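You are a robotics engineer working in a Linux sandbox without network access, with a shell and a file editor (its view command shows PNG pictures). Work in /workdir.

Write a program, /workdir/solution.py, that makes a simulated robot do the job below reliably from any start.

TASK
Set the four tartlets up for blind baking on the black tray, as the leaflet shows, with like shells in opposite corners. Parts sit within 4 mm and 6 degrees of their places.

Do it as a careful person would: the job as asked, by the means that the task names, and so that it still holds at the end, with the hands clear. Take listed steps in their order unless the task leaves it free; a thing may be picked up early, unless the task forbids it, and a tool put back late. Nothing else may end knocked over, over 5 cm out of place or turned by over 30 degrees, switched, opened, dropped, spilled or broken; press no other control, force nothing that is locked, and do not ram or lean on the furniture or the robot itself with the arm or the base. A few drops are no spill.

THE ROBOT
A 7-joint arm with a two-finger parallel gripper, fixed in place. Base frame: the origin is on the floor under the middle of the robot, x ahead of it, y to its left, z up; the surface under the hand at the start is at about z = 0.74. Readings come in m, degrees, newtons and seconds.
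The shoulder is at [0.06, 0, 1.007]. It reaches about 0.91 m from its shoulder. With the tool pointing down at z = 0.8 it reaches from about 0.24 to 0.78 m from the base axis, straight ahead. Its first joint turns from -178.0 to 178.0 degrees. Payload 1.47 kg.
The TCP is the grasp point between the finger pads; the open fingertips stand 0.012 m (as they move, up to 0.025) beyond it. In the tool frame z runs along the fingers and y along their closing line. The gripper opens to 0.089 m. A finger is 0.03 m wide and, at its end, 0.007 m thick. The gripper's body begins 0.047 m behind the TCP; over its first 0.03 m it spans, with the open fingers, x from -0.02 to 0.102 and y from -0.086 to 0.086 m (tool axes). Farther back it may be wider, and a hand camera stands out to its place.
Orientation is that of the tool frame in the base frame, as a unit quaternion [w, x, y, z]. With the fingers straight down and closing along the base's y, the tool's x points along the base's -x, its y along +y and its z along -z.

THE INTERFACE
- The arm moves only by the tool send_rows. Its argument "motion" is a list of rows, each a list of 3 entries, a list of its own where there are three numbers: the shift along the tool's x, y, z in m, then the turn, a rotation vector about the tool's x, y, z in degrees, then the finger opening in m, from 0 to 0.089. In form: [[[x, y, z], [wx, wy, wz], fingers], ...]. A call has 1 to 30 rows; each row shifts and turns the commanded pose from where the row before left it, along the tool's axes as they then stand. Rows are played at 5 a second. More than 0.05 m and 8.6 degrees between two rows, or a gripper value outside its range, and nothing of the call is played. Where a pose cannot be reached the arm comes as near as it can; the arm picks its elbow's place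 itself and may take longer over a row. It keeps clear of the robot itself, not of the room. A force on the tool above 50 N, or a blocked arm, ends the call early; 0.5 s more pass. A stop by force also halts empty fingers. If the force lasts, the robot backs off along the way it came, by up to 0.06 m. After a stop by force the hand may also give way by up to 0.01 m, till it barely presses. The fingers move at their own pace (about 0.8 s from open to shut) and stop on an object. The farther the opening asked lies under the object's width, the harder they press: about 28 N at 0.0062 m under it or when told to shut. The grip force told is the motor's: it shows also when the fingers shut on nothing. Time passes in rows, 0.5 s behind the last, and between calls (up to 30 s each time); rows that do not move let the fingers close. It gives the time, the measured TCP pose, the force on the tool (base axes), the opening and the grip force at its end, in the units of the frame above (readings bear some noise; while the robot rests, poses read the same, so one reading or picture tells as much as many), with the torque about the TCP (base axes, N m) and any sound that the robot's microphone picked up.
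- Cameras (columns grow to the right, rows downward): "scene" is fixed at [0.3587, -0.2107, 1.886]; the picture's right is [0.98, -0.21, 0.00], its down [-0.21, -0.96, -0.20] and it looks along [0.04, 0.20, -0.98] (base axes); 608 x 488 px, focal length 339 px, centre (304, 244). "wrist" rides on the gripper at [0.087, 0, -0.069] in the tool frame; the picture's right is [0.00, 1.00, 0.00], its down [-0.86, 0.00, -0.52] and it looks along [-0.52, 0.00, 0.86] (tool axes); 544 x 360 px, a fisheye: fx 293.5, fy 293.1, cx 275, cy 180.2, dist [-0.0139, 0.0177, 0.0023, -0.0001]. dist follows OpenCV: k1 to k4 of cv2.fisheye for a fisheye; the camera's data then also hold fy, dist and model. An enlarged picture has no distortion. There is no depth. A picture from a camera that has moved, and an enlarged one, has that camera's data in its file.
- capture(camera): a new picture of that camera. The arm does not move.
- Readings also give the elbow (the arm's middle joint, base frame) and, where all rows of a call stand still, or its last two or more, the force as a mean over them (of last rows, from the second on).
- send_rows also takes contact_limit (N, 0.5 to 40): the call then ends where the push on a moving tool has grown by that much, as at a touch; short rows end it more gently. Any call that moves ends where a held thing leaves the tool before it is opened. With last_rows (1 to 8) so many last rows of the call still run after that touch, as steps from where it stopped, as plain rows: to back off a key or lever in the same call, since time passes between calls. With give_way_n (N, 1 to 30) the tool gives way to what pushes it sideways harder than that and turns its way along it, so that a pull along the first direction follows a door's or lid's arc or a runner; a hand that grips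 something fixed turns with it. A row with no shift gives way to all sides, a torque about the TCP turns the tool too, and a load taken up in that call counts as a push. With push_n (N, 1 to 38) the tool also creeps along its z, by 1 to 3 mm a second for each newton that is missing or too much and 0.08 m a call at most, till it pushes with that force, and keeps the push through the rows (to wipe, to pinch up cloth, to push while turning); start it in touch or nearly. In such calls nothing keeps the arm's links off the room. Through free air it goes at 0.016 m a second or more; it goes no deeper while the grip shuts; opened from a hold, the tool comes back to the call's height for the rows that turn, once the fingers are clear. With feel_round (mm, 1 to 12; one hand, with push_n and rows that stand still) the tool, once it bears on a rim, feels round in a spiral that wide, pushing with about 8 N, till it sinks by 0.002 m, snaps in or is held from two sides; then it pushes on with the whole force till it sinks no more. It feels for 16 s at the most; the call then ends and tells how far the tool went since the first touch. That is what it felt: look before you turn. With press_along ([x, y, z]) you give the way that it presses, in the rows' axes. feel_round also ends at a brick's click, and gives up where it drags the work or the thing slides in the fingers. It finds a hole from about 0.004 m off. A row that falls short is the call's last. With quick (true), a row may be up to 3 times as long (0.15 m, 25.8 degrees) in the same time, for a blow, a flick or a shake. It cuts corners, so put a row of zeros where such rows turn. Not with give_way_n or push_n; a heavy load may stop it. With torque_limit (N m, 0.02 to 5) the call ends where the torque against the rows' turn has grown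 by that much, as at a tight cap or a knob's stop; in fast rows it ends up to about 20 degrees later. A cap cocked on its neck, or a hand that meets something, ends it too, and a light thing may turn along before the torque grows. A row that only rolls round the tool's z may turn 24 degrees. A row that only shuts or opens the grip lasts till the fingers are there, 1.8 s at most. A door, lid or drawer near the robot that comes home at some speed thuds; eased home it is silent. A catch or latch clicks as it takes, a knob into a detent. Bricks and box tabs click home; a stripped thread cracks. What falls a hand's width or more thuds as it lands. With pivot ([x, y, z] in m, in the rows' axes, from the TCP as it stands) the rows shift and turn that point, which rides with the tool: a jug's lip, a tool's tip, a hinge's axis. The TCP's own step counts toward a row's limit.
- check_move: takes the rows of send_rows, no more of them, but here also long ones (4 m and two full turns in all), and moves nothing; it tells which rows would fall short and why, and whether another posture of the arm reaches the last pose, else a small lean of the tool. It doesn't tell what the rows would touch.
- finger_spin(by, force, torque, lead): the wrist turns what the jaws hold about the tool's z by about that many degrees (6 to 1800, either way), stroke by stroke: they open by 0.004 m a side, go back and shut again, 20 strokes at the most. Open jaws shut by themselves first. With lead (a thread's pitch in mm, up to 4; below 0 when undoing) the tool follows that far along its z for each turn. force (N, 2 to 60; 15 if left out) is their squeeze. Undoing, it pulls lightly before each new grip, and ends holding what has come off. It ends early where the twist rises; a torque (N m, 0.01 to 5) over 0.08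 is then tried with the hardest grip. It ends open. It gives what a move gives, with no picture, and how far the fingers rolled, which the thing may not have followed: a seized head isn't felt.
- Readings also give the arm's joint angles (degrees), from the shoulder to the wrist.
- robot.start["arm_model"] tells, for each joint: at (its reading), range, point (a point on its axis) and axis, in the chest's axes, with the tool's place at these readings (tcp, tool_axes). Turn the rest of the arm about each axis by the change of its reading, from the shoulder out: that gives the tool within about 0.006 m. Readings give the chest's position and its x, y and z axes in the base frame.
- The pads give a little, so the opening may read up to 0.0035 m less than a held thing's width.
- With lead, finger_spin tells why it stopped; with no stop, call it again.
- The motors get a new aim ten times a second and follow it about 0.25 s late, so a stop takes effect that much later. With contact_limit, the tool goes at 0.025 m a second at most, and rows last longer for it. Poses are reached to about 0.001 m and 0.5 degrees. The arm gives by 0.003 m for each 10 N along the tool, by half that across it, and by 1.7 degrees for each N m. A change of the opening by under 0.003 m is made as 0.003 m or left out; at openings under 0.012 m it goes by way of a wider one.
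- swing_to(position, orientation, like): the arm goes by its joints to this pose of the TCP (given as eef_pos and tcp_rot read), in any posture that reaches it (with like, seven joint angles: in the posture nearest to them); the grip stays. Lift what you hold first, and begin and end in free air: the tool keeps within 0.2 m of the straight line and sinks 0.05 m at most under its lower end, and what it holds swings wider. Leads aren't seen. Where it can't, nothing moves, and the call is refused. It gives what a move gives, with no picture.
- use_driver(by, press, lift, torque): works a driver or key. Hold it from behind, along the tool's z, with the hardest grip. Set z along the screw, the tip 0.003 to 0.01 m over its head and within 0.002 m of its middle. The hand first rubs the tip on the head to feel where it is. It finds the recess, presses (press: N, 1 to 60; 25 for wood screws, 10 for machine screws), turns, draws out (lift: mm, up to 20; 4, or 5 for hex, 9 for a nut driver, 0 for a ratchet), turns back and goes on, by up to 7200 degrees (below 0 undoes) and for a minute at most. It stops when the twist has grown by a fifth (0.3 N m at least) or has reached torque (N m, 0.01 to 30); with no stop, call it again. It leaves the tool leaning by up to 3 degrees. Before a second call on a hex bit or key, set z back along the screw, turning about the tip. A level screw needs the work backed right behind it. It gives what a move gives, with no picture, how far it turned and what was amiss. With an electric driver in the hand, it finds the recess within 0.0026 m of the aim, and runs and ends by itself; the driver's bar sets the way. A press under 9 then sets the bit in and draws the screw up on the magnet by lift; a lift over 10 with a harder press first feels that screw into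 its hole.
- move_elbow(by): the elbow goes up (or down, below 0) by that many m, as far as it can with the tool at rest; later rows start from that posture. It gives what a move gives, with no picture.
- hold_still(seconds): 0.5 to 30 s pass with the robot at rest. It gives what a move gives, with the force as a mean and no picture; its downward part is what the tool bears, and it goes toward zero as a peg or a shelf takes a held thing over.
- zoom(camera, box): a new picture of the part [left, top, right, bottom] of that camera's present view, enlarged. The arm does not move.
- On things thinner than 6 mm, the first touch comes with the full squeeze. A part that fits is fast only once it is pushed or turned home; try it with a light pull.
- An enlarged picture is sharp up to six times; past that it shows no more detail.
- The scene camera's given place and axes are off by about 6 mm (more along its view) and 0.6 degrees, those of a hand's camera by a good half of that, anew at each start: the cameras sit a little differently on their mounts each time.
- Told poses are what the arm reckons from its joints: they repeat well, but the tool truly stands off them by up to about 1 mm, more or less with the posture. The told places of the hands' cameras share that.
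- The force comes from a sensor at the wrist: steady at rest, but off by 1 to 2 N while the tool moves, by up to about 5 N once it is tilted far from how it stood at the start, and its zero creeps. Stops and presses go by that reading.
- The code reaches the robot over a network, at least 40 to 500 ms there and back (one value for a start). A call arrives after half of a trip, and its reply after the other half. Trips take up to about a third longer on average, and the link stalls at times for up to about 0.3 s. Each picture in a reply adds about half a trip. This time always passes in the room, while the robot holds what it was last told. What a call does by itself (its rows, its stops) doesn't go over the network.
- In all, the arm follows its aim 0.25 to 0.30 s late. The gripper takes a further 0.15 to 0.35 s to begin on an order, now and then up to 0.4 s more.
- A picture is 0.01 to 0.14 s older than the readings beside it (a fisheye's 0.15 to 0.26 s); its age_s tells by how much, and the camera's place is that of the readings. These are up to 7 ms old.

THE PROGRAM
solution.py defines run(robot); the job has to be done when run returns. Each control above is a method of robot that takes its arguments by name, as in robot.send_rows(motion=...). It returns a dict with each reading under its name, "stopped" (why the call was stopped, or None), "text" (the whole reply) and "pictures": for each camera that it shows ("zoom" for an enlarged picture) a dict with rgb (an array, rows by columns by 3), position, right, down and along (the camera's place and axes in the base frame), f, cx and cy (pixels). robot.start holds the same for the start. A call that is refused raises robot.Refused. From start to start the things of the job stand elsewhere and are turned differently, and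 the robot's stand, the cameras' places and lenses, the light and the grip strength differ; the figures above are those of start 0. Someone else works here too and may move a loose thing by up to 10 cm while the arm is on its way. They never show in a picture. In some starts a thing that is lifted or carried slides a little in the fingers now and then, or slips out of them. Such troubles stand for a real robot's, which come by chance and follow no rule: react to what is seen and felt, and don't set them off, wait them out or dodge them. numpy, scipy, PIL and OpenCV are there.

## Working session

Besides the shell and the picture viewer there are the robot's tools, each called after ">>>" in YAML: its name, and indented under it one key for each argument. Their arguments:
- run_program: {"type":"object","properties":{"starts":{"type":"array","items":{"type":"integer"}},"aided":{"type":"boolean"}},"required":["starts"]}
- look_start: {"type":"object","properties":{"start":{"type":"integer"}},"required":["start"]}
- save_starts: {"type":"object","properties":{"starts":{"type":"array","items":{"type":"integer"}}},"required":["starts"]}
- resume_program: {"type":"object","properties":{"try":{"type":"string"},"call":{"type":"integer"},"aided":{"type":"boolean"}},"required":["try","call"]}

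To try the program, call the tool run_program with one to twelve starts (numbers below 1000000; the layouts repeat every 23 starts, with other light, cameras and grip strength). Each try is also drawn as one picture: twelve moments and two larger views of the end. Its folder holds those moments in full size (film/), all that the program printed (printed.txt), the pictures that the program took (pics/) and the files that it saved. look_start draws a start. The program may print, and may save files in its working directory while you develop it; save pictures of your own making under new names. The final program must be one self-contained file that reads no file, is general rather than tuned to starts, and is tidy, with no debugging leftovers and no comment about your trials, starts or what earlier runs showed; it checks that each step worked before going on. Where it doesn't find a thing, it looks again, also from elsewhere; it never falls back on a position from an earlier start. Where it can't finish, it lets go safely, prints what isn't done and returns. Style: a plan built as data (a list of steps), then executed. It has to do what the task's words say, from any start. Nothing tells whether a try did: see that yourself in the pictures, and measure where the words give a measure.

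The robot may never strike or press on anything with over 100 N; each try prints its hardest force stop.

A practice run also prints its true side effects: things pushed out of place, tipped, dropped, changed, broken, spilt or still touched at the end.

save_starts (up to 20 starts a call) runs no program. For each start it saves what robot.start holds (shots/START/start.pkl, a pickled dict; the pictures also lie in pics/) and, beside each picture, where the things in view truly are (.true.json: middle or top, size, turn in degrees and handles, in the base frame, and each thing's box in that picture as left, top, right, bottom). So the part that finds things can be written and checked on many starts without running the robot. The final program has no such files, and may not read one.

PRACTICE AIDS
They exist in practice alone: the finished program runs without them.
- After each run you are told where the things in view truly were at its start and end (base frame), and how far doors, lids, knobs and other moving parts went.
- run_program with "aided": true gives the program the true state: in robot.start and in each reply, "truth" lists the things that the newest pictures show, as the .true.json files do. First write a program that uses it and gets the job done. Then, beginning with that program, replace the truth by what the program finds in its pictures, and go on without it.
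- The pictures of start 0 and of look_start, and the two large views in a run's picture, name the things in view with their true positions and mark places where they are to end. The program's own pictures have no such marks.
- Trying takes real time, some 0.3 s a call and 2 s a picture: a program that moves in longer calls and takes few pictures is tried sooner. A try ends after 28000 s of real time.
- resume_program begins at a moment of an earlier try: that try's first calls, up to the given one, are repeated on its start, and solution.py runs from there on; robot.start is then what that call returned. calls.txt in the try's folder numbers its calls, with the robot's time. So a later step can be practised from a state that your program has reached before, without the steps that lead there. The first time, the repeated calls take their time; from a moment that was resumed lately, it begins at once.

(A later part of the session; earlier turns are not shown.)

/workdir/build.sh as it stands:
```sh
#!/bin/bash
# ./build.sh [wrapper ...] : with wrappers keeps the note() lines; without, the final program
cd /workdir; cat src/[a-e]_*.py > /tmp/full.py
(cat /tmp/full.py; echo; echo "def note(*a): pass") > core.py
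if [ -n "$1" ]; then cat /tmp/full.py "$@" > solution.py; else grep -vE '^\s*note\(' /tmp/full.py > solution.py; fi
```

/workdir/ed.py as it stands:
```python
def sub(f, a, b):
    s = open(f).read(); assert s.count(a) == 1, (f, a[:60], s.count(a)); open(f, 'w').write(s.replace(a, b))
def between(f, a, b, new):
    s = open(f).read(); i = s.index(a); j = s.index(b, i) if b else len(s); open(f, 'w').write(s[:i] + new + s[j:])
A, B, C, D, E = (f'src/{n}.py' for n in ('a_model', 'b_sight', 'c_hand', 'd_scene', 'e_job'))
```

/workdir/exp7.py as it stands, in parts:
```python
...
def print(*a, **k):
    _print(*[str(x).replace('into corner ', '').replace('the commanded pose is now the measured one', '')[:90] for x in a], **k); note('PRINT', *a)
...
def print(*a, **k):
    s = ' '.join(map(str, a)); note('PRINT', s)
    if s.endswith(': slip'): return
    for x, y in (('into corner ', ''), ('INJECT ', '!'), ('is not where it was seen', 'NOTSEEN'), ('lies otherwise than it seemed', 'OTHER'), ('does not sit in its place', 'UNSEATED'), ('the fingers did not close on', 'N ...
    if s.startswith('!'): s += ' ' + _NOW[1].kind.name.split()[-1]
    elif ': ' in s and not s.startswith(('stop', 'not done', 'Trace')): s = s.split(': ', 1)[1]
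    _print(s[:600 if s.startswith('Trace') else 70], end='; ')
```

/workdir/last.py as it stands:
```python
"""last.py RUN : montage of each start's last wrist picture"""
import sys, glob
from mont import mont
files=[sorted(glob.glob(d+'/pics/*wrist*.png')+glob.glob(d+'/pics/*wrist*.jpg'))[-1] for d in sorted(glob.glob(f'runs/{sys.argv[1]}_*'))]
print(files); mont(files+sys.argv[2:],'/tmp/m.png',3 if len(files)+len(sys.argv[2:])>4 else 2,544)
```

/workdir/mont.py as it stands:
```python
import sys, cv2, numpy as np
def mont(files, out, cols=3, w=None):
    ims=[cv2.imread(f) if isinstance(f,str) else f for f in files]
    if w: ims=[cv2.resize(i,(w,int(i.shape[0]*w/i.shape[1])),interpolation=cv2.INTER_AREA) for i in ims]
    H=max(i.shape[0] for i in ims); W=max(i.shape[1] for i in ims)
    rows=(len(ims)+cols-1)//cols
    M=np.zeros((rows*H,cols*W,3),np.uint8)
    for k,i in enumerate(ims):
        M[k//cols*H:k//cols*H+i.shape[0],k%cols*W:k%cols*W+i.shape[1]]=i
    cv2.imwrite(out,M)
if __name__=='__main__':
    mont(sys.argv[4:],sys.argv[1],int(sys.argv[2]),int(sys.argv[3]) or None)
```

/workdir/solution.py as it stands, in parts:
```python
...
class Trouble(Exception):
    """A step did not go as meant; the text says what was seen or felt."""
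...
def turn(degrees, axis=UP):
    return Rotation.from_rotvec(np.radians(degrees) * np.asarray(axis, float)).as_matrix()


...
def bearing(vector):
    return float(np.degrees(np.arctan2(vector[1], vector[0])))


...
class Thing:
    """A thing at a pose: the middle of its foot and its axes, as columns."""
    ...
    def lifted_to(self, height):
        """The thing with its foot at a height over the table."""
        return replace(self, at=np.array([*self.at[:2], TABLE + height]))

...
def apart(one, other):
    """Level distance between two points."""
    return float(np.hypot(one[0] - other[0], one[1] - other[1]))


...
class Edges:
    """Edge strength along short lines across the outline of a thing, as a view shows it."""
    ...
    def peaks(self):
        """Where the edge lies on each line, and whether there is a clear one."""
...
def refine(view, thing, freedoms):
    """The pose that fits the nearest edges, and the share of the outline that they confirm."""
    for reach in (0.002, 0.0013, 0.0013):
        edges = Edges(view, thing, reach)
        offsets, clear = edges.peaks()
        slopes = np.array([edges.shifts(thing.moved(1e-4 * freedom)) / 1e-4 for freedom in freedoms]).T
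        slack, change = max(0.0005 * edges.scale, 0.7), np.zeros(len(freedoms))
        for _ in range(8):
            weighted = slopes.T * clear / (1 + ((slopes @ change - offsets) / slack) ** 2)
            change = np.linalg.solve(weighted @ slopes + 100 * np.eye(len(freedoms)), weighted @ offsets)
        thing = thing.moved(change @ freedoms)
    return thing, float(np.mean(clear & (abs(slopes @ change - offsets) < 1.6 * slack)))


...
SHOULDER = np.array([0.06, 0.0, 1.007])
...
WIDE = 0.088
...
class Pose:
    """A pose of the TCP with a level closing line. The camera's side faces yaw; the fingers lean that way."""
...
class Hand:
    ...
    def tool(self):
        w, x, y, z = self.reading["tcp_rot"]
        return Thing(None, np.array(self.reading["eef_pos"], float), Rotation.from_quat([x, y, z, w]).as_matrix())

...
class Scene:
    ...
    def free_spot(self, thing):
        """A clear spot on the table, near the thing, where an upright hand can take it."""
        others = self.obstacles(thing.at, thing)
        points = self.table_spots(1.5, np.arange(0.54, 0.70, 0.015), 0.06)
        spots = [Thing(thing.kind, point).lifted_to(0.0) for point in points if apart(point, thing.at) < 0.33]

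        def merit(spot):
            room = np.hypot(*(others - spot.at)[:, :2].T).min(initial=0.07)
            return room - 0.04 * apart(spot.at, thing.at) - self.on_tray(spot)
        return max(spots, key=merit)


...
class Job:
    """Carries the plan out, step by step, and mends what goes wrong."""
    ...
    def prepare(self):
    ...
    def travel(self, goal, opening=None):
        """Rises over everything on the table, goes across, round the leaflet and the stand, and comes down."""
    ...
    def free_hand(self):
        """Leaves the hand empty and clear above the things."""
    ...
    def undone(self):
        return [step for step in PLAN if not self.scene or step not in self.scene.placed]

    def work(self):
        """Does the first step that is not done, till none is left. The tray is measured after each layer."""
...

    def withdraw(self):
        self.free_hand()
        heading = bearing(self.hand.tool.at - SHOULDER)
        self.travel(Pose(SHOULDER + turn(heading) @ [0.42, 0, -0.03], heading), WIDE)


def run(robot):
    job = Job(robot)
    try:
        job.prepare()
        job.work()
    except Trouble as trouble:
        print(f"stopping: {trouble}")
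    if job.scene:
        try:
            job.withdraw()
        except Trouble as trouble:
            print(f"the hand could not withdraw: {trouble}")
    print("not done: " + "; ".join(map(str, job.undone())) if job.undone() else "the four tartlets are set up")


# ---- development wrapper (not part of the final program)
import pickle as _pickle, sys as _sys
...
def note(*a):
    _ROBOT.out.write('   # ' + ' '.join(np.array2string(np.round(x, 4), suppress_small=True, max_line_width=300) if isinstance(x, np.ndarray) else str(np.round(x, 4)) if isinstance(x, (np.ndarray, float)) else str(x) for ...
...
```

```bash
cd /workdir && python3 ends.py <<'E'
156 | 579 16 -93 | 579 17 87 | 618 -38 -38 535 -34 86 622 66 105 540 70 -147 | 536 -35 160 540 70 -110c 618 -39 15c 622 66 -3 | 541 70 622 66 536 -34 617 -37
158 | 456 -356 86 | 456 -357 -94 | 493 -411 176 412 -405 158 500 -307 122 419 -301 -131 | 501 -307 176 418 -301 83c 493 -412 103c 412 -406 176 | 419 -300 412 -407 501 -307
150 | 397 459 -38 | 396 459 -39 | 463 458 -110 411 394 51 381 523 51 329 458 -20 | 381 523 178 330 459 -39c 464 458 160c 411 394 -111 | 382 524 412 394 328 459 463 458
151 | 447 512 138 | 447 512 -42 | 436 577 156 381 516 -59 513 507 -77 458 447 -151 | 459 447 -59 380 516 155c 514 507 46c 436 578 -79 | 436 578 458 447
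152 | 655 183 -3 | 655 184 177 | 605 228 140 705 140 -74 601 145 -109 709 221 -94 | 604 227 -2 601 145 -166c 710 222 69c 706 140 15 | 602 145 706 140 710 222 605 228
153 | 550 158 -101 | 549 159 79 | 599 202 44 519 219 133 580 100 -47 500 114 -65 | 601 202 -64 581 99 6c 519 217 26c 500 114 -84 | 519 218 581 99 602 202
154 | 355 553 128 | 355 554 128 | 354 620 55 356 487 -34 419 539 19 291 568 -107 | 355 487 -34 420 538 -159c 290 569 -34c 355 620 129 | 291 570 420 538 355 487 355 620
155 | 576 94 -87 | 576 94 93 | 620 44 23 538 39 58 614 148 -176 532 144 -51 | 614 148 -124 532 144 -178c 621 44 -15c 538 39 -141 | 532 143 539 39 613 147 620 45
E
python3 last.py 046; grep -h "in fingers" runs/046*/trace.txt | awk '{printf "%.1f ", $4}'; echo; grep -n -B14 -A3 "out of sight" runs/046_start158/trace.txt | cut -c1-170 | head -40
```

```text
156: frame 1.0mm/0deg | tins 0.8mm/1deg n=4 | shells 1.4mm/1deg n=4 | cocoa [1, 1] | weights 1.1mm n=4
158: frame 1.0mm/0deg | tins 0.5mm/1deg n=4 | shells 1.3mm/3deg n=4 | cocoa [1, 1] | weights 2.1mm n=3
150: frame 1.0mm/1deg | tins 1.9mm/1deg n=4 | shells 1.9mm/1deg n=4 | cocoa [1, 1] | weights 2.8mm n=4
151: frame 0.0mm/0deg | tins 0.7mm/1deg n=4 | shells 1.1mm/2deg n=4 | cocoa [1, 1] | weights 0.8mm n=2
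152: frame 1.0mm/0deg | tins 1.4mm/2deg n=4 | shells 1.4mm/1deg n=4 | cocoa [1, 1] | weights 1.4mm n=4
153: frame 1.4mm/0deg | tins 2.2mm/1deg n=4 | shells 1.1mm/1deg n=4 | cocoa [1, 1] | weights 2.0mm n=3
154: frame 1.0mm/0deg | tins 1.8mm/1deg n=4 | shells 1.0mm/1deg n=4 | cocoa [1, 1] | weights 1.3mm n=4
155: frame 0.0mm/0deg | tins 1.0mm/2deg n=4 | shells 1.4mm/1deg n=4 | cocoa [1, 1] | weights 1.6mm n=4
['runs/046_start150/pics/314_wrist.png', 'runs/046_start151/pics/298_wrist.png', 'runs/046_start152/pics/330_wrist.png', 'runs/046_start153/pics/344_wrist.png', 'runs/046_start154/pics/319_wrist.png', 'runs/046_start155/pics/299_wrist.png', 'runs/046_start156/pics/310_wrist.png', 'runs/046_start158/pics/327_wrist.png']
0.3 -0.2 0.4 -0.2 0.1 0.5 0.2 -0.2 0.5 0.2 0.3 0.2 0.2 0.2 -0.1 0.7 -0.1 -0.7 0.5 0.1 -0.4 0.6 0.5 -3.2 0.3 0.7 0.5 -0.1 0.3 -0.0 0.6 -0.1 -0.4 1.2 0.2 -0.3 0.1 -0.3 -0.4 -0.0 0.2 -0.3 0.2 0.0 0.7 0.1 -0.6 0.6 -0.0 0.2 0.3 -0.5 0.2 -0.2 0.3 0.3 -0.7 -0.4 -0.3 -4.0 0.4 -0.3 -1.9 0.5 0.7 0.4 
120-   # fit 21 tray 3 [ 0.4563 -0.3557  0.7385] yaw 86.1 tilt 0.0 q 0.97
121-   # fit 21 tray 4 [ 0.4562 -0.3556  0.7389] yaw 86.1 tilt 0.0 q 0.97
122-   # fit 21 tray 3 [ 0.4551 -0.3539  0.7415] yaw 86.1 tilt 0.0 q 0.69
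123-   # fit 21 tray 4 [ 0.4562 -0.3556  0.7389] yaw 86.1 tilt 0.0 q 0.97
124-   # tray [ 0.4562 -0.3556  0.7389] 0.9737
125-   # fit 21 frame 3 [ 0.4559 -0.3561  0.744 ] yaw 85.8 tilt 0.0 q 0.65
126-   # top frame into the tray [-0.5181  0.2081] 0.6453
127-   # STEP tin into corner (1, 1)
128-   # state at call 46
129-   # grasp tin 0.0 0 0.0 0.0
130-47 move send_rows 12  t98.8 p[0.3766, -0.1563, 0.7933] F[-0.2, -0.1, 0.0] T[0.01, -0.03, 0.0] o0.076 g0.1 q[-90, -4, 65, 152, 7, 29, -5]  
131-48 zoom
132-   # view 22
133-   # fit 22 tin 2 [ 0.369  -0.1592  0.74  ] yaw 0.0 tilt 0.0 q 0.09
134:   # TROUBLE the tin is out of sight
135-   # STEP tin into corner (1, 1)
136-49 move send_rows 5  t101.4 p[0.3762, -0.1567, 0.8304] F[-0.4, 0.1, -0.1] T[-0.03, -0.07, -0.01] o0.076 g0.1 q[-84, -15, 59, 150, 21, 39, -16]  
137-50 move send_rows 10  t104.0 p[0.4742, -0.2043, 0.9362] F[-0.1, 0.0, -0.4] T[-0.04, -0.09, -0.04] o0.088 g0.0 q[-70, -19, 47, 148, 39, 17, -28]  
```

View /tmp/m.png

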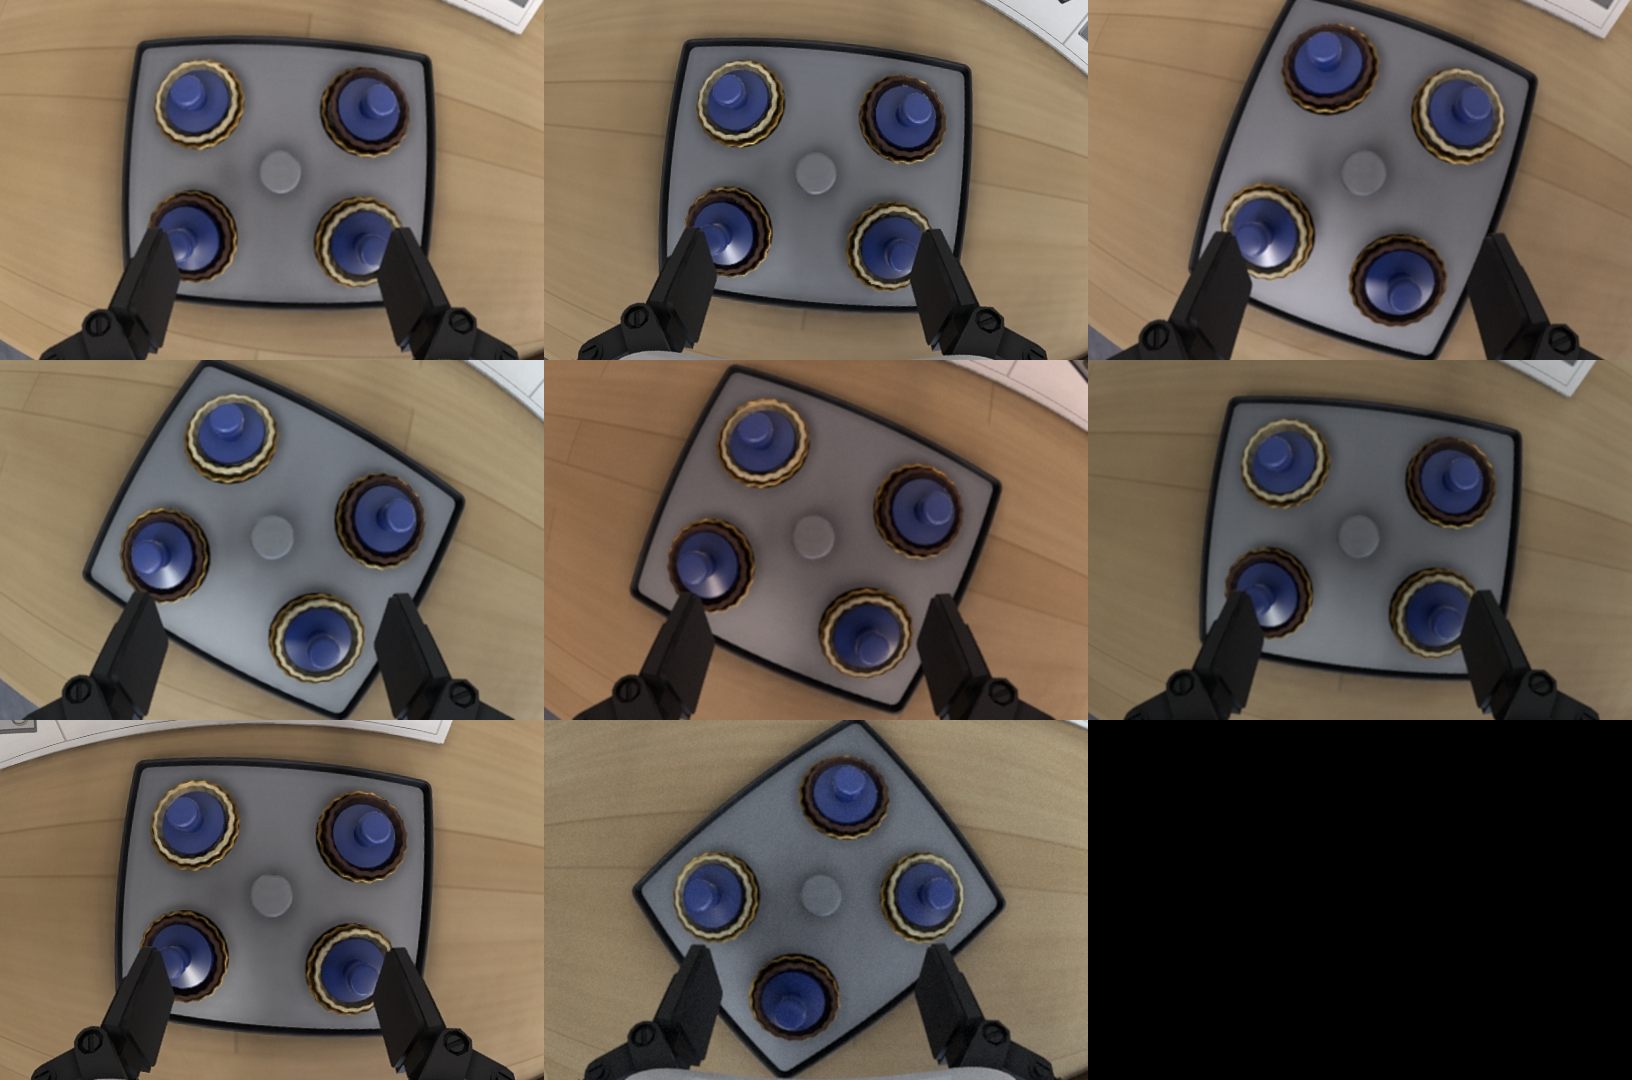

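```bash
cd /workdir && cat > /tmp/e.py <<'E'
from ed import *
sub(B, """        edges = Edges(view, thing, reach)
        offsets, clear = edges.peaks()""", """        try:
            edges = Edges(view, thing, reach)
        except Trouble:     # the fit has run off the picture
            return thing, 0.0
        offsets, clear = edges.peaks()""")
sub(D, """        spots = [Thing(thing.kind, point).lifted_to(0.0) for point in points if apart(point, thing.at) < 0.33]
""", """        spots = [Thing(thing.kind, point).lifted_to(0.0) for point in points if apart(point, thing.at) < 0.33]
        if not spots:
            raise Trouble(f"there is no spot near the {thing.kind.name} to set it down")
""")
between(E, "    def withdraw(self):", None, '''    def withdraw(self):
        """Sets down what the hand may still hold, and draws it back from the table."""
        for _ in range(3):
            try:
                self.free_hand()
                heading = bearing(self.hand.tool.at - SHOULDER)
                return self.travel(Pose(SHOULDER + turn(heading) @ [0.42, 0, -0.03], heading), WIDE)
            except Trouble as trouble:
                print(f"withdrawing: {trouble}")


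def run(robot):
    job = Job(robot)
    try:
        job.prepare()
        job.work()
    except Trouble as trouble:
        print(f"stopping: {trouble}")
    if job.scene:
        job.withdraw()
    print("not done: " + "; ".join(map(str, job.undone())) if job.undone() else "the four tartlets are set up")
''')
E
PYTHONPATH=. python3 /tmp/e.py && ./build.sh && cat > lint.py <<'E'
import ast, re, collections
s=open('solution.py').read(); t=ast.parse(s)
print('lines',s.count('\n'),'long',[i for i,l in enumerate(s.splitlines(),1) if len(l)>120],'note',s.count('note('))
words=collections.Counter(re.findall(r'\w+',s))
names=[n.name for n in ast.walk(t) if isinstance(n,(ast.FunctionDef,ast.ClassDef))]+[n.id for n in ast.walk(t) if isinstance(n,ast.Name) and isinstance(n.ctx,ast.Store)]+[a.asname or a.name for n in ast.walk(t) if isinstance(n,(ast.Import,ast.ImportFrom)) for a in n.names]
print('once',[n for n in set(names) if words[n]<2])
for f in ast.walk(t):
    if isinstance(f,ast.FunctionDef):
        st={n.id for n in ast.walk(f) if isinstance(n,ast.Name) and isinstance(n.ctx,ast.Store)}|{a.arg for a in f.args.args}
        ld={n.id for n in ast.walk(f) if isinstance(n,ast.Name) and isinstance(n.ctx,ast.Load)}
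        if st-ld-{'_','self'}: print(f.name,st-ld-{'_','self'})
E
python3 lint.py; grep -n "#" solution.py | grep -v -- "-----" | cut -d'#' -f2- | tr '\n' '|'; grep -nE "open\(|pickle|truth|import" solution.py
```

```text
lines 1483 long [] note 0
once ['__str__']
 how far the fingertips reach below the grip height| how far under the grip width the fingers are told to close| height of its foot over the table when it is in its place| height over the table of what the fingers would land on there| how far off the middle of its vessel it may be set down| log(R/G) and log(G/B) of the table less those of grey| on the table, not beside it| reach, period of yaw, and the regions that must have certain colours| the fit has run off the picture| the outer edge of a shell may lie against its tin| from the shoulder: nothing beyond can be taken| the tilt from which a round thing does not count as level| of the flutes against the tray| of the frame: in the tray, on one rim, on two| poses of the hand; things that a close look did not confirm| of the fingertips, or of what they hold, over the table| of the fingertips over a thing while it is looked at| from here on the frame is shifted in the tray| step in heading, reach, height over the shoulder and lean of the hand| twist, height and side step of the hand over a loose bottom| the thing in the fingers, in the tool's axes| a free spot for the held thing, and the hand's yaw there| how far along the closing line things have ended from where they were aimed| -- getting to know the table| -- moving about| -- picking up and putting down| the fingers have centred it| -- setting things in their places| something covers the hole of the tin| -- the steps|7:from collections import Counter
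8:from contextlib import suppress
9:from dataclasses import dataclass, field, replace
10:from itertools import chain, product
12:import cv2
13:import numpy as np
14:from scipy.ndimage import uniform_filter1d
15:from scipy.optimize import least_squares
16:from scipy.spatial.transform import Rotation
```

```bash
cd /workdir && cp -r src tmp/src_v11 && cp solution.py tmp/solution_v11.py && md5sum solution.py
```

```text
9071e97f3f452a4795986bc7a1772936  solution.py
```

>>> run_program:
  starts: [157,159,160,161,162,163,164,165,166,167,168,169]

```text
start 157: the program ran to its end; ended at 706 s after 280 calls; force stops 0; side effects: none; picture: runs/047_start157/film.png
truly, at the start (base frame, m): baking tray middle [0.393, 0.449, 0.749], turned -45.0 degrees; tin frame middle [0.268, 0.652, 0.76], turned -49.0 degrees; fluted tin middle [0.112, 0.763, 0.749], turned -121.0 degrees; fluted tin middle [0.151, 0.478, 0.749], turned -60.0 degrees; fluted tin middle [0.064, 0.59, 0.749], turned -20.0 degrees; fluted tin middle [0.203, 0.41, 0.749], turned -130.0 degrees; loose bottom middle [0.45, 0.209, 0.755], turned -50.0 degrees; loose bottom middle [0.499, 0.151, 0.755], turned -50.0 degrees; loose bottom middle [0.548, 0.092, 0.755], turned -50.0 degrees; loose bottom middle [0.596, 0.034, 0.755], turned -50.0 degrees; plain tartlet shell middle [0.51, 0.303, 0.749], turned 24.0 degrees; cocoa tartlet shell middle [0.627, 0.319, 0.749], turned 131.0 degrees; cocoa tartlet shell middle [0.679, 0.079, 0.749], turned -16.0 degrees; plain tartlet shell middle [0.838, 0.27, 0.749], turned -173.0 degrees; pie weight middle [0.306, 0.325, 0.757], turned -97.0 degrees; pie weight middle [0.333, 0.213, 0.757], turned -126.0 degrees
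truly, at the end (base frame, m): baking tray middle [0.393, 0.449, 0.749], turned -45.0 degrees; tin frame middle [0.392, 0.45, 0.764], turned -45.0 degrees; fluted tin middle [0.384, 0.515, 0.753], turned -154.0 degrees; fluted tin middle [0.399, 0.384, 0.753], turned -99.0 degrees; fluted tin middle [0.458, 0.441, 0.753], turned -63.0 degrees; fluted tin middle [0.326, 0.457, 0.753], turned -153.0 degrees; loose bottom middle [0.459, 0.441, 0.747], turned 27.0 degrees; loose bottom middle [0.385, 0.515, 0.747], turned 45.0 degrees; plain tartlet shell middle [0.4, 0.384, 0.756], turned 44.0 degrees; cocoa tartlet shell middle [0.459, 0.441, 0.756], turned 153.0 degrees; cocoa tartlet shell middle [0.328, 0.457, 0.756], turned 27.0 degrees; plain tartlet shell middle [0.385, 0.514, 0.756], turned -134.0 degrees; pie weight middle [0.4, 0.383, 0.768], turned -102.0 degrees; pie weight middle [0.327, 0.458, 0.768], turned -105.0 degrees; pie weight middle [0.458, 0.442, 0.768], turned 96.0 degrees; pie weight middle [0.385, 0.515, 0.768], turned -167.0 degrees
the four tartlets are set up

start 159: the program ran to its end; ended at 631 s after 267 calls; force stops 0; side effects: none; picture: runs/047_start159/film.png
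truly, at the start (base frame, m): baking tray middle [0.556, 0.14, 0.749], turned -80.0 degrees; tin frame middle [0.606, 0.388, 0.76], turned -173.0 degrees; fluted tin middle [0.387, 0.532, 0.749], turned -90.0 degrees; fluted tin middle [0.388, 0.444, 0.749], turned 121.0 degrees; fluted tin middle [0.495, 0.569, 0.749], turned 12.0 degrees; fluted tin middle [0.382, 0.216, 0.749], turned -153.0 degrees; loose bottom middle [0.396, -0.039, 0.755], turned -89.0 degrees; loose bottom middle [0.397, -0.115, 0.755], turned -89.0 degrees; loose bottom middle [0.399, -0.191, 0.755], turned -89.0 degrees; loose bottom middle [0.401, -0.267, 0.755], turned -89.0 degrees; plain tartlet shell middle [0.571, -0.149, 0.749], turned 122.0 degrees; cocoa tartlet shell middle [0.623, -0.047, 0.749], turned -9.0 degrees; cocoa tartlet shell middle [0.473, -0.105, 0.749], turned 165.0 degrees; plain tartlet shell middle [0.566, -0.407, 0.749], turned 96.0 degrees; pie weight middle [0.546, -0.026, 0.757], turned -149.0 degrees; pie weight middle [0.659, -0.158, 0.757], turned -154.0 degrees
truly, at the end (base frame, m): baking tray middle [0.556, 0.14, 0.749], turned -80.0 degrees; tin frame middle [0.556, 0.14, 0.764], turned 99.0 degrees; fluted tin middle [0.605, 0.095, 0.753], turned -134.0 degrees; fluted tin middle [0.525, 0.082, 0.753], turned 82.0 degrees; fluted tin middle [0.588, 0.199, 0.753], turned -25.0 degrees; fluted tin middle [0.507, 0.184, 0.753], turned 170.0 degrees; loose bottom middle [0.588, 0.198, 0.747], turned 11.0 degrees; plain tartlet shell middle [0.525, 0.081, 0.756], turned 154.0 degrees; cocoa tartlet shell middle [0.606, 0.095, 0.756], turned 9.0 degrees; cocoa tartlet shell middle [0.507, 0.185, 0.756], turned -170.0 degrees; plain tartlet shell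 middle [0.588, 0.198, 0.756], turned 154.0 degrees; pie weight middle [0.525, 0.081, 0.768], turned -135.0 degrees; pie weight middle [0.606, 0.095, 0.768], turned -128.0 degrees; pie weight middle [0.589, 0.198, 0.768], turned -50.0 degrees; pie weight middle [0.507, 0.186, 0.768], turned 158.0 degrees; wooden rest middle [0.398, -0.154, 0.747], turned -89.0 degrees
the four tartlets are set up

start 160: the program ran to its end; ended at 597 s after 260 calls; force stops 0; side effects: none; picture: runs/047_start160/film.png
truly, at the start (base frame, m): baking tray middle [0.372, 0.442, 0.749], turned 51.0 degrees; tin frame middle [0.202, 0.627, 0.76], turned -150.0 degrees; fluted tin middle [0.221, 0.348, 0.749], turned 109.0 degrees; fluted tin middle [0.068, 0.518, 0.749], turned -46.0 degrees; fluted tin middle [0.047, 0.718, 0.749], turned 79.0 degrees; fluted tin middle [0.106, 0.418, 0.749], turned -43.0 degrees; loose bottom middle [0.363, 0.219, 0.755], turned -52.0 degrees; loose bottom middle [0.409, 0.159, 0.755], turned -52.0 degrees; loose bottom middle [0.456, 0.099, 0.755], turned -52.0 degrees; loose bottom middle [0.502, 0.039, 0.755], turned -52.0 degrees; plain tartlet shell middle [0.608, 0.246, 0.749], turned 7.0 degrees; cocoa tartlet shell middle [0.476, 0.331, 0.749], turned -176.0 degrees; cocoa tartlet shell middle [0.656, 0.062, 0.749], turned -39.0 degrees; plain tartlet shell middle [0.513, 0.222, 0.749], turned 28.0 degrees; pie weight middle [0.277, 0.251, 0.757], turned -35.0 degrees; pie weight middle [0.576, 0.153, 0.757], turned 35.0 degrees
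truly, at the end (base frame, m): baking tray middle [0.372, 0.442, 0.749], turned 51.0 degrees; tin frame middle [0.372, 0.442, 0.764], turned -129.0 degrees; fluted tin middle [0.372, 0.509, 0.753], turned 105.0 degrees; fluted tin middle [0.372, 0.376, 0.753], turned -93.0 degrees; fluted tin middle [0.436, 0.457, 0.753], turned 34.0 degrees; fluted tin middle [0.307, 0.427, 0.753], turned -73.0 degrees; loose bottom middle [0.371, 0.509, 0.747], turned 39.0 degrees; loose bottom middle [0.437, 0.457, 0.747], turned 33.0 degrees; plain tartlet shell middle [0.438, 0.457, 0.756], turned 34.0 degrees; cocoa tartlet shell middle [0.373, 0.509, 0.756], turned -146.0 degrees; cocoa tartlet shell middle [0.372, 0.377, 0.756], turned -3.0 degrees; plain tartlet shell middle [0.308, 0.428, 0.756], turned 69.0 degrees; pie weight middle [0.373, 0.509, 0.768], turned -26.0 degrees; pie weight middle [0.308, 0.428, 0.768], turned 78.0 degrees; pie weight middle [0.437, 0.457, 0.768], turned -65.0 degrees; pie weight middle [0.373, 0.376, 0.768], turned 155.0 degrees
the four tartlets are set up

start 161: the program ran to its end; ended at 545 s after 257 calls; force stops 0; side effects: none; picture: runs/047_start161/film.png
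truly, at the start (base frame, m): baking tray middle [0.599, 0.057, 0.749], turned -86.0 degrees; tin frame middle [0.664, 0.392, 0.76], turned -160.0 degrees; fluted tin middle [0.427, 0.19, 0.749], turned -101.0 degrees; fluted tin middle [0.452, 0.306, 0.749], turned -19.0 degrees; fluted tin middle [0.46, 0.526, 0.749], turned -111.0 degrees; fluted tin middle [0.427, 0.093, 0.749], turned -97.0 degrees; loose bottom middle [0.456, -0.043, 0.755], turned -89.0 degrees; loose bottom middle [0.457, -0.119, 0.755], turned -89.0 degrees; loose bottom middle [0.457, -0.195, 0.755], turned -89.0 degrees; loose bottom middle [0.458, -0.271, 0.755], turned -89.0 degrees; plain tartlet shell middle [0.594, -0.157, 0.749], turned -87.0 degrees; cocoa tartlet shell middle [0.559, -0.34, 0.749], turned -88.0 degrees; cocoa tartlet shell middle [0.555, -0.456, 0.749], turned -133.0 degrees; plain tartlet shell middle [0.45, -0.369, 0.749], turned 80.0 degrees; pie weight middle [0.746, -0.06, 0.757], turned -103.0 degrees; pie weight middle [0.535, -0.252, 0.757], turned -86.0 degrees
truly, at the end (base frame, m): baking tray middle [0.599, 0.057, 0.749], turned -86.0 degrees; tin frame middle [0.599, 0.057, 0.764], turned 94.0 degrees; fluted tin middle [0.562, 0.002, 0.753], turned -121.0 degrees; fluted tin middle [0.644, 0.009, 0.753], turned -50.0 degrees; fluted tin middle [0.636, 0.112, 0.753], turned -159.0 degrees; fluted tin middle [0.555, 0.105, 0.753], turned -121.0 degrees; loose bottom middle [0.636, 0.111, 0.747], turned -3.0 degrees; plain tartlet shell middle [0.636, 0.112, 0.756], turned -69.0 degrees; cocoa tartlet shell middle [0.554, 0.106, 0.756], turned -51.0 degrees; cocoa tartlet shell middle [0.643, 0.009, 0.756], turned -85.0 degrees; plain tartlet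 shell middle [0.562, 0.002, 0.756], turned 130.0 degrees; pie weight middle [0.637, 0.112, 0.768], turned -88.0 degrees; pie weight middle [0.554, 0.106, 0.768], turned -47.0 degrees; pie weight middle [0.562, 0.001, 0.768], turned 53.0 degrees; pie weight middle [0.643, 0.007, 0.768], turned -37.0 degrees; wooden rest middle [0.457, -0.158, 0.747], turned -89.0 degrees
the four tartlets are set up

start 162: the program ran to its end; ended at 570 s after 279 calls; force stops 0; side effects: none; picture: runs/047_start162/film.png
truly, at the start (base frame, m): baking tray middle [0.571, 0.082, 0.749], turned -90.0 degrees; tin frame middle [0.62, 0.368, 0.76], turned 146.0 degrees; fluted tin middle [0.394, 0.364, 0.749], turned 133.0 degrees; fluted tin middle [0.409, 0.237, 0.749], turned -50.0 degrees; fluted tin middle [0.405, 0.525, 0.749], turned 142.0 degrees; fluted tin middle [0.419, 0.111, 0.749], turned 150.0 degrees; loose bottom middle [0.373, -0.115, 0.755], turned -79.0 degrees; loose bottom middle [0.388, -0.19, 0.755], turned -79.0 degrees; loose bottom middle [0.402, -0.265, 0.755], turned -79.0 degrees; loose bottom middle [0.416, -0.339, 0.755], turned -79.0 degrees; plain tartlet shell middle [0.397, 0.008, 0.749], turned 143.0 degrees; cocoa tartlet shell middle [0.521, -0.188, 0.749], turned 171.0 degrees; cocoa tartlet shell middle [0.496, -0.314, 0.749], turned -99.0 degrees; plain tartlet shell middle [0.633, -0.251, 0.749], turned 85.0 degrees; pie weight middle [0.477, -0.098, 0.757], turned 78.0 degrees; pie weight middle [0.621, -0.135, 0.757], turned 35.0 degrees
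truly, at the end (base frame, m): baking tray middle [0.571, 0.082, 0.749], turned -90.0 degrees; tin frame middle [0.571, 0.083, 0.764], turned 90.0 degrees; fluted tin middle [0.613, 0.031, 0.753], turned 89.0 degrees; fluted tin middle [0.531, 0.03, 0.753], turned -89.0 degrees; fluted tin middle [0.612, 0.135, 0.753], turned 90.0 degrees; fluted tin middle [0.529, 0.134, 0.753], turned 126.0 degrees; loose bottom middle [0.531, 0.031, 0.747], turned -4.0 degrees; loose bottom middle [0.613, 0.031, 0.747], turned -4.0 degrees; plain tartlet shell middle [0.53, 0.029, 0.756], turned 145.0 degrees; cocoa tartlet shell middle [0.53, 0.134, 0.756], turned -163.0 degrees; cocoa tartlet shell middle [0.614, 0.03, 0.756], turned -53.0 degrees; plain tartlet shell middle [0.613, 0.135, 0.756], turned 125.0 degrees; pie weight middle [0.53, 0.135, 0.768], turned 107.0 degrees; pie weight middle [0.531, 0.03, 0.768], turned 51.0 degrees; pie weight middle [0.613, 0.03, 0.768], turned 161.0 degrees; pie weight middle [0.612, 0.134, 0.768], turned 38.0 degrees
tin into corner (1, -1): the hand was stopped in row 13: the held thing left the tool; the commanded pose is now the measured one
the four tartlets are set up

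start 163: the program ran to its end; ended at 625 s after 295 calls; force stops 0; side effects: none; picture: runs/047_start163/film.png
truly, at the start (base frame, m): baking tray middle [0.426, 0.327, 0.749], turned 133.0 degrees; tin frame middle [0.246, 0.549, 0.76], turned -23.0 degrees; fluted tin middle [0.08, 0.464, 0.749], turned -43.0 degrees; fluted tin middle [0.142, 0.388, 0.749], turned 40.0 degrees; fluted tin middle [0.019, 0.613, 0.749], turned -95.0 degrees; fluted tin middle [0.247, 0.295, 0.749], turned -58.0 degrees; loose bottom middle [0.453, 0.117, 0.755], turned -52.0 degrees; loose bottom middle [0.499, 0.057, 0.755], turned -52.0 degrees; loose bottom middle [0.546, -0.003, 0.755], turned -52.0 degrees; loose bottom middle [0.592, -0.063, 0.755], turned -52.0 degrees; plain tartlet shell middle [0.352, 0.192, 0.749], turned -24.0 degrees; cocoa tartlet shell middle [0.815, 0.062, 0.749], turned 82.0 degrees; cocoa tartlet shell middle [0.611, 0.066, 0.749], turned -145.0 degrees; plain tartlet shell middle [0.57, 0.195, 0.749], turned 167.0 degrees; pie weight middle [0.647, 0.282, 0.757], turned -5.0 degrees; pie weight middle [0.704, 0.222, 0.757], turned 122.0 degrees
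truly, at the end (base frame, m): baking tray middle [0.426, 0.327, 0.749], turned 133.0 degrees; tin frame middle [0.426, 0.326, 0.764], turned -47.0 degrees; fluted tin middle [0.49, 0.316, 0.753], turned -100.0 degrees; fluted tin middle [0.432, 0.26, 0.753], turned 8.0 degrees; fluted tin middle [0.419, 0.393, 0.753], turned -138.0 degrees; fluted tin middle [0.361, 0.336, 0.753], turned -65.0 degrees; loose bottom middle [0.42, 0.393, 0.747], turned 32.0 degrees; plain tartlet shell middle [0.432, 0.261, 0.756], turned -10.0 degrees; cocoa tartlet shell middle [0.491, 0.317, 0.756], turned 116.0 degrees; cocoa tartlet shell middle [0.361, 0.337, 0.756], turned -100.0 degrees; plain tartlet shell middle [0.42, 0.393, 0.756], turned -172.0 degrees; pie weight middle [0.491, 0.318, 0.768], turned 5.0 degrees; pie weight middle [0.419, 0.393, 0.768], turned 151.0 degrees; pie weight middle [0.432, 0.261, 0.768], turned 153.0 degrees; pie weight middle [0.362, 0.336, 0.768], turned 89.0 degrees; wooden rest middle [0.523, 0.026, 0.747], turned -52.0 degrees
loose bottom into corner (-1, -1): the loose bottom lies tilted
the four tartlets are set up

start 164: the program ran to its end; ended at 564 s after 264 calls; force stops 0; side effects: none; picture: runs/047_start164/film.png
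truly, at the start (base frame, m): baking tray middle [0.602, 0.243, 0.749], turned 89.0 degrees; tin frame middle [0.597, 0.492, 0.76], turned -79.0 degrees; fluted tin middle [0.426, 0.511, 0.749], turned 132.0 degrees; fluted tin middle [0.391, 0.264, 0.749], turned -111.0 degrees; fluted tin middle [0.427, 0.647, 0.749], turned -33.0 degrees; fluted tin middle [0.433, 0.398, 0.749], turned 90.0 degrees; loose bottom middle [0.398, 0.16, 0.755], turned -94.0 degrees; loose bottom middle [0.393, 0.085, 0.755], turned -94.0 degrees; loose bottom middle [0.388, 0.009, 0.755], turned -94.0 degrees; loose bottom middle [0.382, -0.067, 0.755], turned -94.0 degrees; plain tartlet shell middle [0.461, -0.016, 0.749], turned -15.0 degrees; cocoa tartlet shell middle [0.579, -0.083, 0.749], turned 96.0 degrees; cocoa tartlet shell middle [0.396, -0.209, 0.749], turned 4.0 degrees; plain tartlet shell middle [0.703, -0.09, 0.749], turned 63.0 degrees; pie weight middle [0.473, 0.146, 0.757], turned 0.0 degrees; pie weight middle [0.631, 0.022, 0.757], turned 5.0 degrees
truly, at the end (base frame, m): baking tray middle [0.602, 0.243, 0.749], turned 89.0 degrees; tin frame middle [0.602, 0.243, 0.764], turned -91.0 degrees; fluted tin middle [0.643, 0.19, 0.753], turned 89.0 degrees; fluted tin middle [0.561, 0.297, 0.753], turned -143.0 degrees; fluted tin middle [0.644, 0.294, 0.753], turned -73.0 degrees; fluted tin middle [0.56, 0.191, 0.753], turned 71.0 degrees; loose bottom middle [0.645, 0.294, 0.747], turned -132.0 degrees; loose bottom middle [0.642, 0.19, 0.747], turned -167.0 degrees; loose bottom middle [0.562, 0.296, 0.747], turned -137.0 degrees; plain tartlet shell middle [0.56, 0.191, 0.756], turned 17.0 degrees; cocoa tartlet shell middle [0.643, 0.189, 0.756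], turned 106.0 degrees; cocoa tartlet shell middle [0.563, 0.296, 0.756], turned 34.0 degrees; plain tartlet shell middle [0.646, 0.294, 0.756], turned 88.0 degrees; pie weight middle [0.564, 0.296, 0.768], turned 12.0 degrees; pie weight middle [0.643, 0.19, 0.768], turned 20.0 degrees; pie weight middle [0.647, 0.294, 0.768], turned 33.0 degrees
frame into the tray: the frame is not where it was seen
the four tartlets are set up

start 165: the program ran to its end; ended at 603 s after 276 calls; force stops 0; side effects: none; picture: runs/047_start165/film.png
truly, at the start (base frame, m): baking tray middle [0.55, -0.059, 0.749], turned 80.0 degrees; tin frame middle [0.604, 0.282, 0.76], turned 85.0 degrees; fluted tin middle [0.627, 0.107, 0.749], turned 87.0 degrees; fluted tin middle [0.415, 0.247, 0.749], turned -112.0 degrees; fluted tin middle [0.414, 0.481, 0.749], turned -90.0 degrees; fluted tin middle [0.45, 0.134, 0.749], turned -124.0 degrees; loose bottom middle [0.4, -0.169, 0.755], turned -93.0 degrees; loose bottom middle [0.396, -0.245, 0.755], turned -93.0 degrees; loose bottom middle [0.392, -0.321, 0.755], turned -93.0 degrees; loose bottom middle [0.389, -0.397, 0.755], turned -93.0 degrees; plain tartlet shell middle [0.667, -0.44, 0.749], turned 93.0 degrees; cocoa tartlet shell middle [0.55, -0.239, 0.749], turned -84.0 degrees; cocoa tartlet shell middle [0.617, -0.517, 0.749], turned -90.0 degrees; plain tartlet shell middle [0.57, -0.404, 0.749], turned 83.0 degrees; pie weight middle [0.375, -0.07, 0.757], turned -57.0 degrees; pie weight middle [0.69, -0.239, 0.757], turned -8.0 degrees
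truly, at the end (base frame, m): baking tray middle [0.55, -0.059, 0.749], turned 80.0 degrees; tin frame middle [0.55, -0.059, 0.764], turned 79.0 degrees; fluted tin middle [0.581, -0.117, 0.753], turned 63.0 degrees; fluted tin middle [0.501, -0.102, 0.753], turned -154.0 degrees; fluted tin middle [0.6, -0.014, 0.753], turned -155.0 degrees; fluted tin middle [0.519, -0.001, 0.753], turned -156.0 degrees; loose bottom middle [0.519, 0.0, 0.747], turned -15.0 degrees; loose bottom middle [0.581, -0.117, 0.747], turned -31.0 degrees; loose bottom middle [0.599, -0.014, 0.747], turned -17.0 degrees; plain tartlet shell middle [0.599, -0.014, 0.756], turned 133.0 degrees; cocoa tartlet shell middle [0.519, 0.0, 0.756], turned -81.0 degrees; cocoa tartlet shell middle [0.581, -0.117, 0.756], turned -64.0 degrees; plain tartlet shell middle [0.5, -0.102, 0.756], turned 117.0 degrees; pie weight middle [0.519, -0.001, 0.768], turned -45.0 degrees; pie weight middle [0.581, -0.118, 0.768], turned 51.0 degrees; pie weight middle [0.501, -0.102, 0.768], turned -83.0 degrees
the four tartlets are set up

start 166: the program ran to its end; ended at 561 s after 269 calls; force stops 0; side effects: none; picture: runs/047_start166/film.png
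truly, at the start (base frame, m): baking tray middle [0.622, 0.193, 0.749], turned -74.0 degrees; tin frame middle [0.642, 0.424, 0.76], turned 178.0 degrees; fluted tin middle [0.444, 0.157, 0.749], turned 161.0 degrees; fluted tin middle [0.579, 0.595, 0.749], turned 98.0 degrees; fluted tin middle [0.446, 0.529, 0.749], turned -115.0 degrees; fluted tin middle [0.454, 0.382, 0.749], turned -146.0 degrees; loose bottom middle [0.435, 0.046, 0.755], turned -88.0 degrees; loose bottom middle [0.437, -0.03, 0.755], turned -88.0 degrees; loose bottom middle [0.44, -0.106, 0.755], turned -88.0 degrees; loose bottom middle [0.442, -0.182, 0.755], turned -88.0 degrees; plain tartlet shell middle [0.552, -0.007, 0.749], turned -14.0 degrees; cocoa tartlet shell middle [0.647, -0.031, 0.749], turned 160.0 degrees; cocoa tartlet shell middle [0.641, -0.358, 0.749], turned -130.0 degrees; plain tartlet shell middle [0.783, -0.088, 0.749], turned 94.0 degrees; pie weight middle [0.562, -0.174, 0.757], turned -146.0 degrees; pie weight middle [0.551, -0.095, 0.757], turned -142.0 degrees
truly, at the end (base frame, m): baking tray middle [0.622, 0.193, 0.749], turned -74.0 degrees; tin frame middle [0.622, 0.193, 0.764], turned 106.0 degrees; fluted tin middle [0.568, 0.232, 0.753], turned 143.0 degrees; fluted tin middle [0.647, 0.254, 0.753], turned 71.0 degrees; fluted tin middle [0.676, 0.154, 0.753], turned -146.0 degrees; fluted tin middle [0.597, 0.131, 0.753], turned 178.0 degrees; loose bottom middle [0.676, 0.155, 0.747], turned -8.0 degrees; loose bottom middle [0.647, 0.254, 0.747], turned 15.0 degrees; plain tartlet shell middle [0.598, 0.132, 0.756], turned 0.0 degrees; cocoa tartlet shell middle [0.568, 0.231, 0.756], turned 178.0 degrees; cocoa tartlet shell middle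 [0.676, 0.153, 0.756], turned -93.0 degrees; plain tartlet shell middle [0.647, 0.254, 0.756], turned 125.0 degrees; pie weight middle [0.677, 0.155, 0.768], turned -114.0 degrees; pie weight middle [0.597, 0.132, 0.768], turned -117.0 degrees; pie weight middle [0.568, 0.232, 0.768], turned 108.0 degrees; pie weight middle [0.648, 0.254, 0.768], turned -52.0 degrees
the four tartlets are set up

start 167: the program ran to its end; ended at 595 s after 282 calls; force stops 0; side effects: none; picture: runs/047_start167/film.png
truly, at the start (base frame, m): baking tray middle [0.466, 0.498, 0.749], turned -34.0 degrees; tin frame middle [0.251, 0.672, 0.76], turned -47.0 degrees; fluted tin middle [-0.031, 0.732, 0.749], turned 59.0 degrees; fluted tin middle [0.176, 0.547, 0.749], turned 153.0 degrees; fluted tin middle [0.152, 0.809, 0.749], turned -46.0 degrees; fluted tin middle [0.361, 0.362, 0.749], turned -27.0 degrees; loose bottom middle [0.414, 0.261, 0.755], turned -46.0 degrees; loose bottom middle [0.467, 0.207, 0.755], turned -46.0 degrees; loose bottom middle [0.52, 0.152, 0.755], turned -46.0 degrees; loose bottom middle [0.573, 0.098, 0.755], turned -46.0 degrees; plain tartlet shell middle [0.258, 0.459, 0.749], turned 42.0 degrees; cocoa tartlet shell middle [0.842, 0.365, 0.749], turned 63.0 degrees; cocoa tartlet shell middle [0.682, 0.016, 0.749], turned 141.0 degrees; plain tartlet shell middle [0.583, 0.197, 0.749], turned 104.0 degrees; pie weight middle [0.69, 0.361, 0.757], turned 165.0 degrees; pie weight middle [0.615, 0.299, 0.757], turned 137.0 degrees
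truly, at the end (base frame, m): baking tray middle [0.466, 0.498, 0.749], turned -34.0 degrees; tin frame middle [0.466, 0.499, 0.764], turned -34.0 degrees; fluted tin middle [0.532, 0.504, 0.753], turned 4.0 degrees; fluted tin middle [0.487, 0.435, 0.753], turned 130.0 degrees; fluted tin middle [0.446, 0.562, 0.753], turned -68.0 degrees; fluted tin middle [0.401, 0.493, 0.753], turned -17.0 degrees; loose bottom middle [0.487, 0.435, 0.747], turned 34.0 degrees; loose bottom middle [0.447, 0.562, 0.747], turned 39.0 degrees; plain tartlet shell middle [0.488, 0.435, 0.756], turned 20.0 degrees; cocoa tartlet shell middle [0.533, 0.504, 0.756], turned 74.0 degrees; cocoa tartlet shell middle [0.4, 0.493, 0.756], turned -159.0 degrees; plain tartlet shell middle [0.445, 0.562, 0.756], turned 145.0 degrees; pie weight middle [0.447, 0.562, 0.768], turned -169.0 degrees; pie weight middle [0.401, 0.493, 0.768], turned 163.0 degrees; pie weight middle [0.487, 0.436, 0.768], turned -180.0 degrees; pie weight middle [0.532, 0.503, 0.768], turned 22.0 degrees
frame into the tray: the frame is not where it was seen
the four tartlets are set up

start 168: the program ran to its end; ended at 585 s after 261 calls; force stops 0; side effects: none; picture: runs/047_start168/film.png
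truly, at the start (base frame, m): baking tray middle [0.419, 0.462, 0.749], turned -36.0 degrees; tin frame middle [0.176, 0.691, 0.76], turned 30.0 degrees; fluted tin middle [0.164, 0.474, 0.749], turned 134.0 degrees; fluted tin middle [0.274, 0.368, 0.749], turned -88.0 degrees; fluted tin middle [0.081, 0.542, 0.749], turned 67.0 degrees; fluted tin middle [0.336, 0.621, 0.749], turned -126.0 degrees; loose bottom middle [0.419, 0.177, 0.755], turned -30.0 degrees; loose bottom middle [0.485, 0.139, 0.755], turned -30.0 degrees; loose bottom middle [0.551, 0.1, 0.755], turned -30.0 degrees; loose bottom middle [0.616, 0.062, 0.755], turned -30.0 degrees; plain tartlet shell middle [0.705, 0.254, 0.749], turned 47.0 degrees; cocoa tartlet shell middle [0.35, 0.258, 0.749], turned -78.0 degrees; cocoa tartlet shell middle [0.568, 0.217, 0.749], turned 164.0 degrees; plain tartlet shell middle [0.493, 0.292, 0.749], turned -170.0 degrees; pie weight middle [0.656, 0.325, 0.757], turned 111.0 degrees; pie weight middle [0.692, 0.132, 0.757], turned 26.0 degrees
truly, at the end (base frame, m): baking tray middle [0.419, 0.462, 0.749], turned -36.0 degrees; tin frame middle [0.42, 0.462, 0.764], turned -36.0 degrees; fluted tin middle [0.436, 0.398, 0.753], turned 126.0 degrees; fluted tin middle [0.354, 0.458, 0.753], turned -89.0 degrees; fluted tin middle [0.485, 0.465, 0.753], turned 18.0 degrees; fluted tin middle [0.401, 0.525, 0.753], turned -143.0 degrees; loose bottom middle [0.485, 0.464, 0.747], turned 36.0 degrees; loose bottom middle [0.401, 0.525, 0.747], turned 41.0 degrees; plain tartlet shell middle [0.402, 0.526, 0.756], turned 90.0 degrees; cocoa tartlet shell middle [0.353, 0.459, 0.756], turned -55.0 degrees; cocoa tartlet shell middle [0.485, 0.464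, 0.756], turned -180.0 degrees; plain tartlet shell middle [0.437, 0.397, 0.756], turned -163.0 degrees; pie weight middle [0.485, 0.466, 0.768], turned 128.0 degrees; pie weight middle [0.354, 0.46, 0.768], turned 72.0 degrees; pie weight middle [0.402, 0.525, 0.768], turned -19.0 degrees; pie weight middle [0.438, 0.398, 0.768], turned 32.0 degrees
cocoa shell into corner (-1, -1): the cocoa shell is not where it was seen
the four tartlets are set up

start 169: the program ran to its end; ended at 600 s after 269 calls; force stops 0; side effects: none; picture: runs/047_start169/film.png
truly, at the start (base frame, m): baking tray middle [0.414, 0.355, 0.749], turned -44.0 degrees; tin frame middle [0.332, 0.586, 0.76], turned -42.0 degrees; fluted tin middle [0.169, 0.515, 0.749], turned -61.0 degrees; fluted tin middle [0.134, 0.401, 0.749], turned -54.0 degrees; fluted tin middle [0.04, 0.492, 0.749], turned 73.0 degrees; fluted tin middle [0.081, 0.708, 0.749], turned 125.0 degrees; loose bottom middle [0.452, 0.137, 0.755], turned -46.0 degrees; loose bottom middle [0.504, 0.082, 0.755], turned -46.0 degrees; loose bottom middle [0.556, 0.027, 0.755], turned -46.0 degrees; loose bottom middle [0.609, -0.028, 0.755], turned -46.0 degrees; plain tartlet shell middle [0.594, 0.301, 0.749], turned 41.0 degrees; cocoa tartlet shell middle [0.767, -0.062, 0.749], turned -52.0 degrees; cocoa tartlet shell middle [0.672, 0.25, 0.749], turned 27.0 degrees; plain tartlet shell middle [0.576, 0.142, 0.749], turned -55.0 degrees; pie weight middle [0.521, 0.204, 0.757], turned 80.0 degrees; pie weight middle [0.706, 0.038, 0.757], turned 23.0 degrees
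truly, at the end (base frame, m): baking tray middle [0.413, 0.355, 0.749], turned -44.0 degrees; tin frame middle [0.414, 0.355, 0.764], turned -45.0 degrees; fluted tin middle [0.479, 0.347, 0.753], turned -99.0 degrees; fluted tin middle [0.347, 0.362, 0.753], turned -98.0 degrees; fluted tin middle [0.421, 0.288, 0.753], turned 28.0 degrees; fluted tin middle [0.406, 0.42, 0.753], turned 81.0 degrees; loose bottom middle [0.478, 0.347, 0.747], turned 24.0 degrees; loose bottom middle [0.405, 0.42, 0.747], turned 39.0 degrees; plain tartlet shell middle [0.405, 0.421, 0.756], turned 63.0 degrees; cocoa tartlet shell middle [0.48, 0.347, 0.756], turned -9.0 degrees; cocoa tartlet shell middle [0.346, 0.363, 0.756], turned 137.0 degrees; plain tartlet shell middle [0.422, 0.288, 0.756], turned -26.0 degrees; pie weight middle [0.346, 0.363, 0.768], turned 108.0 degrees; pie weight middle [0.423, 0.289, 0.768], turned 57.0 degrees; pie weight middle [0.48, 0.347, 0.768], turned -70.0 degrees; pie weight middle [0.406, 0.422, 0.768], turned 20.0 degrees
the four tartlets are set up
```

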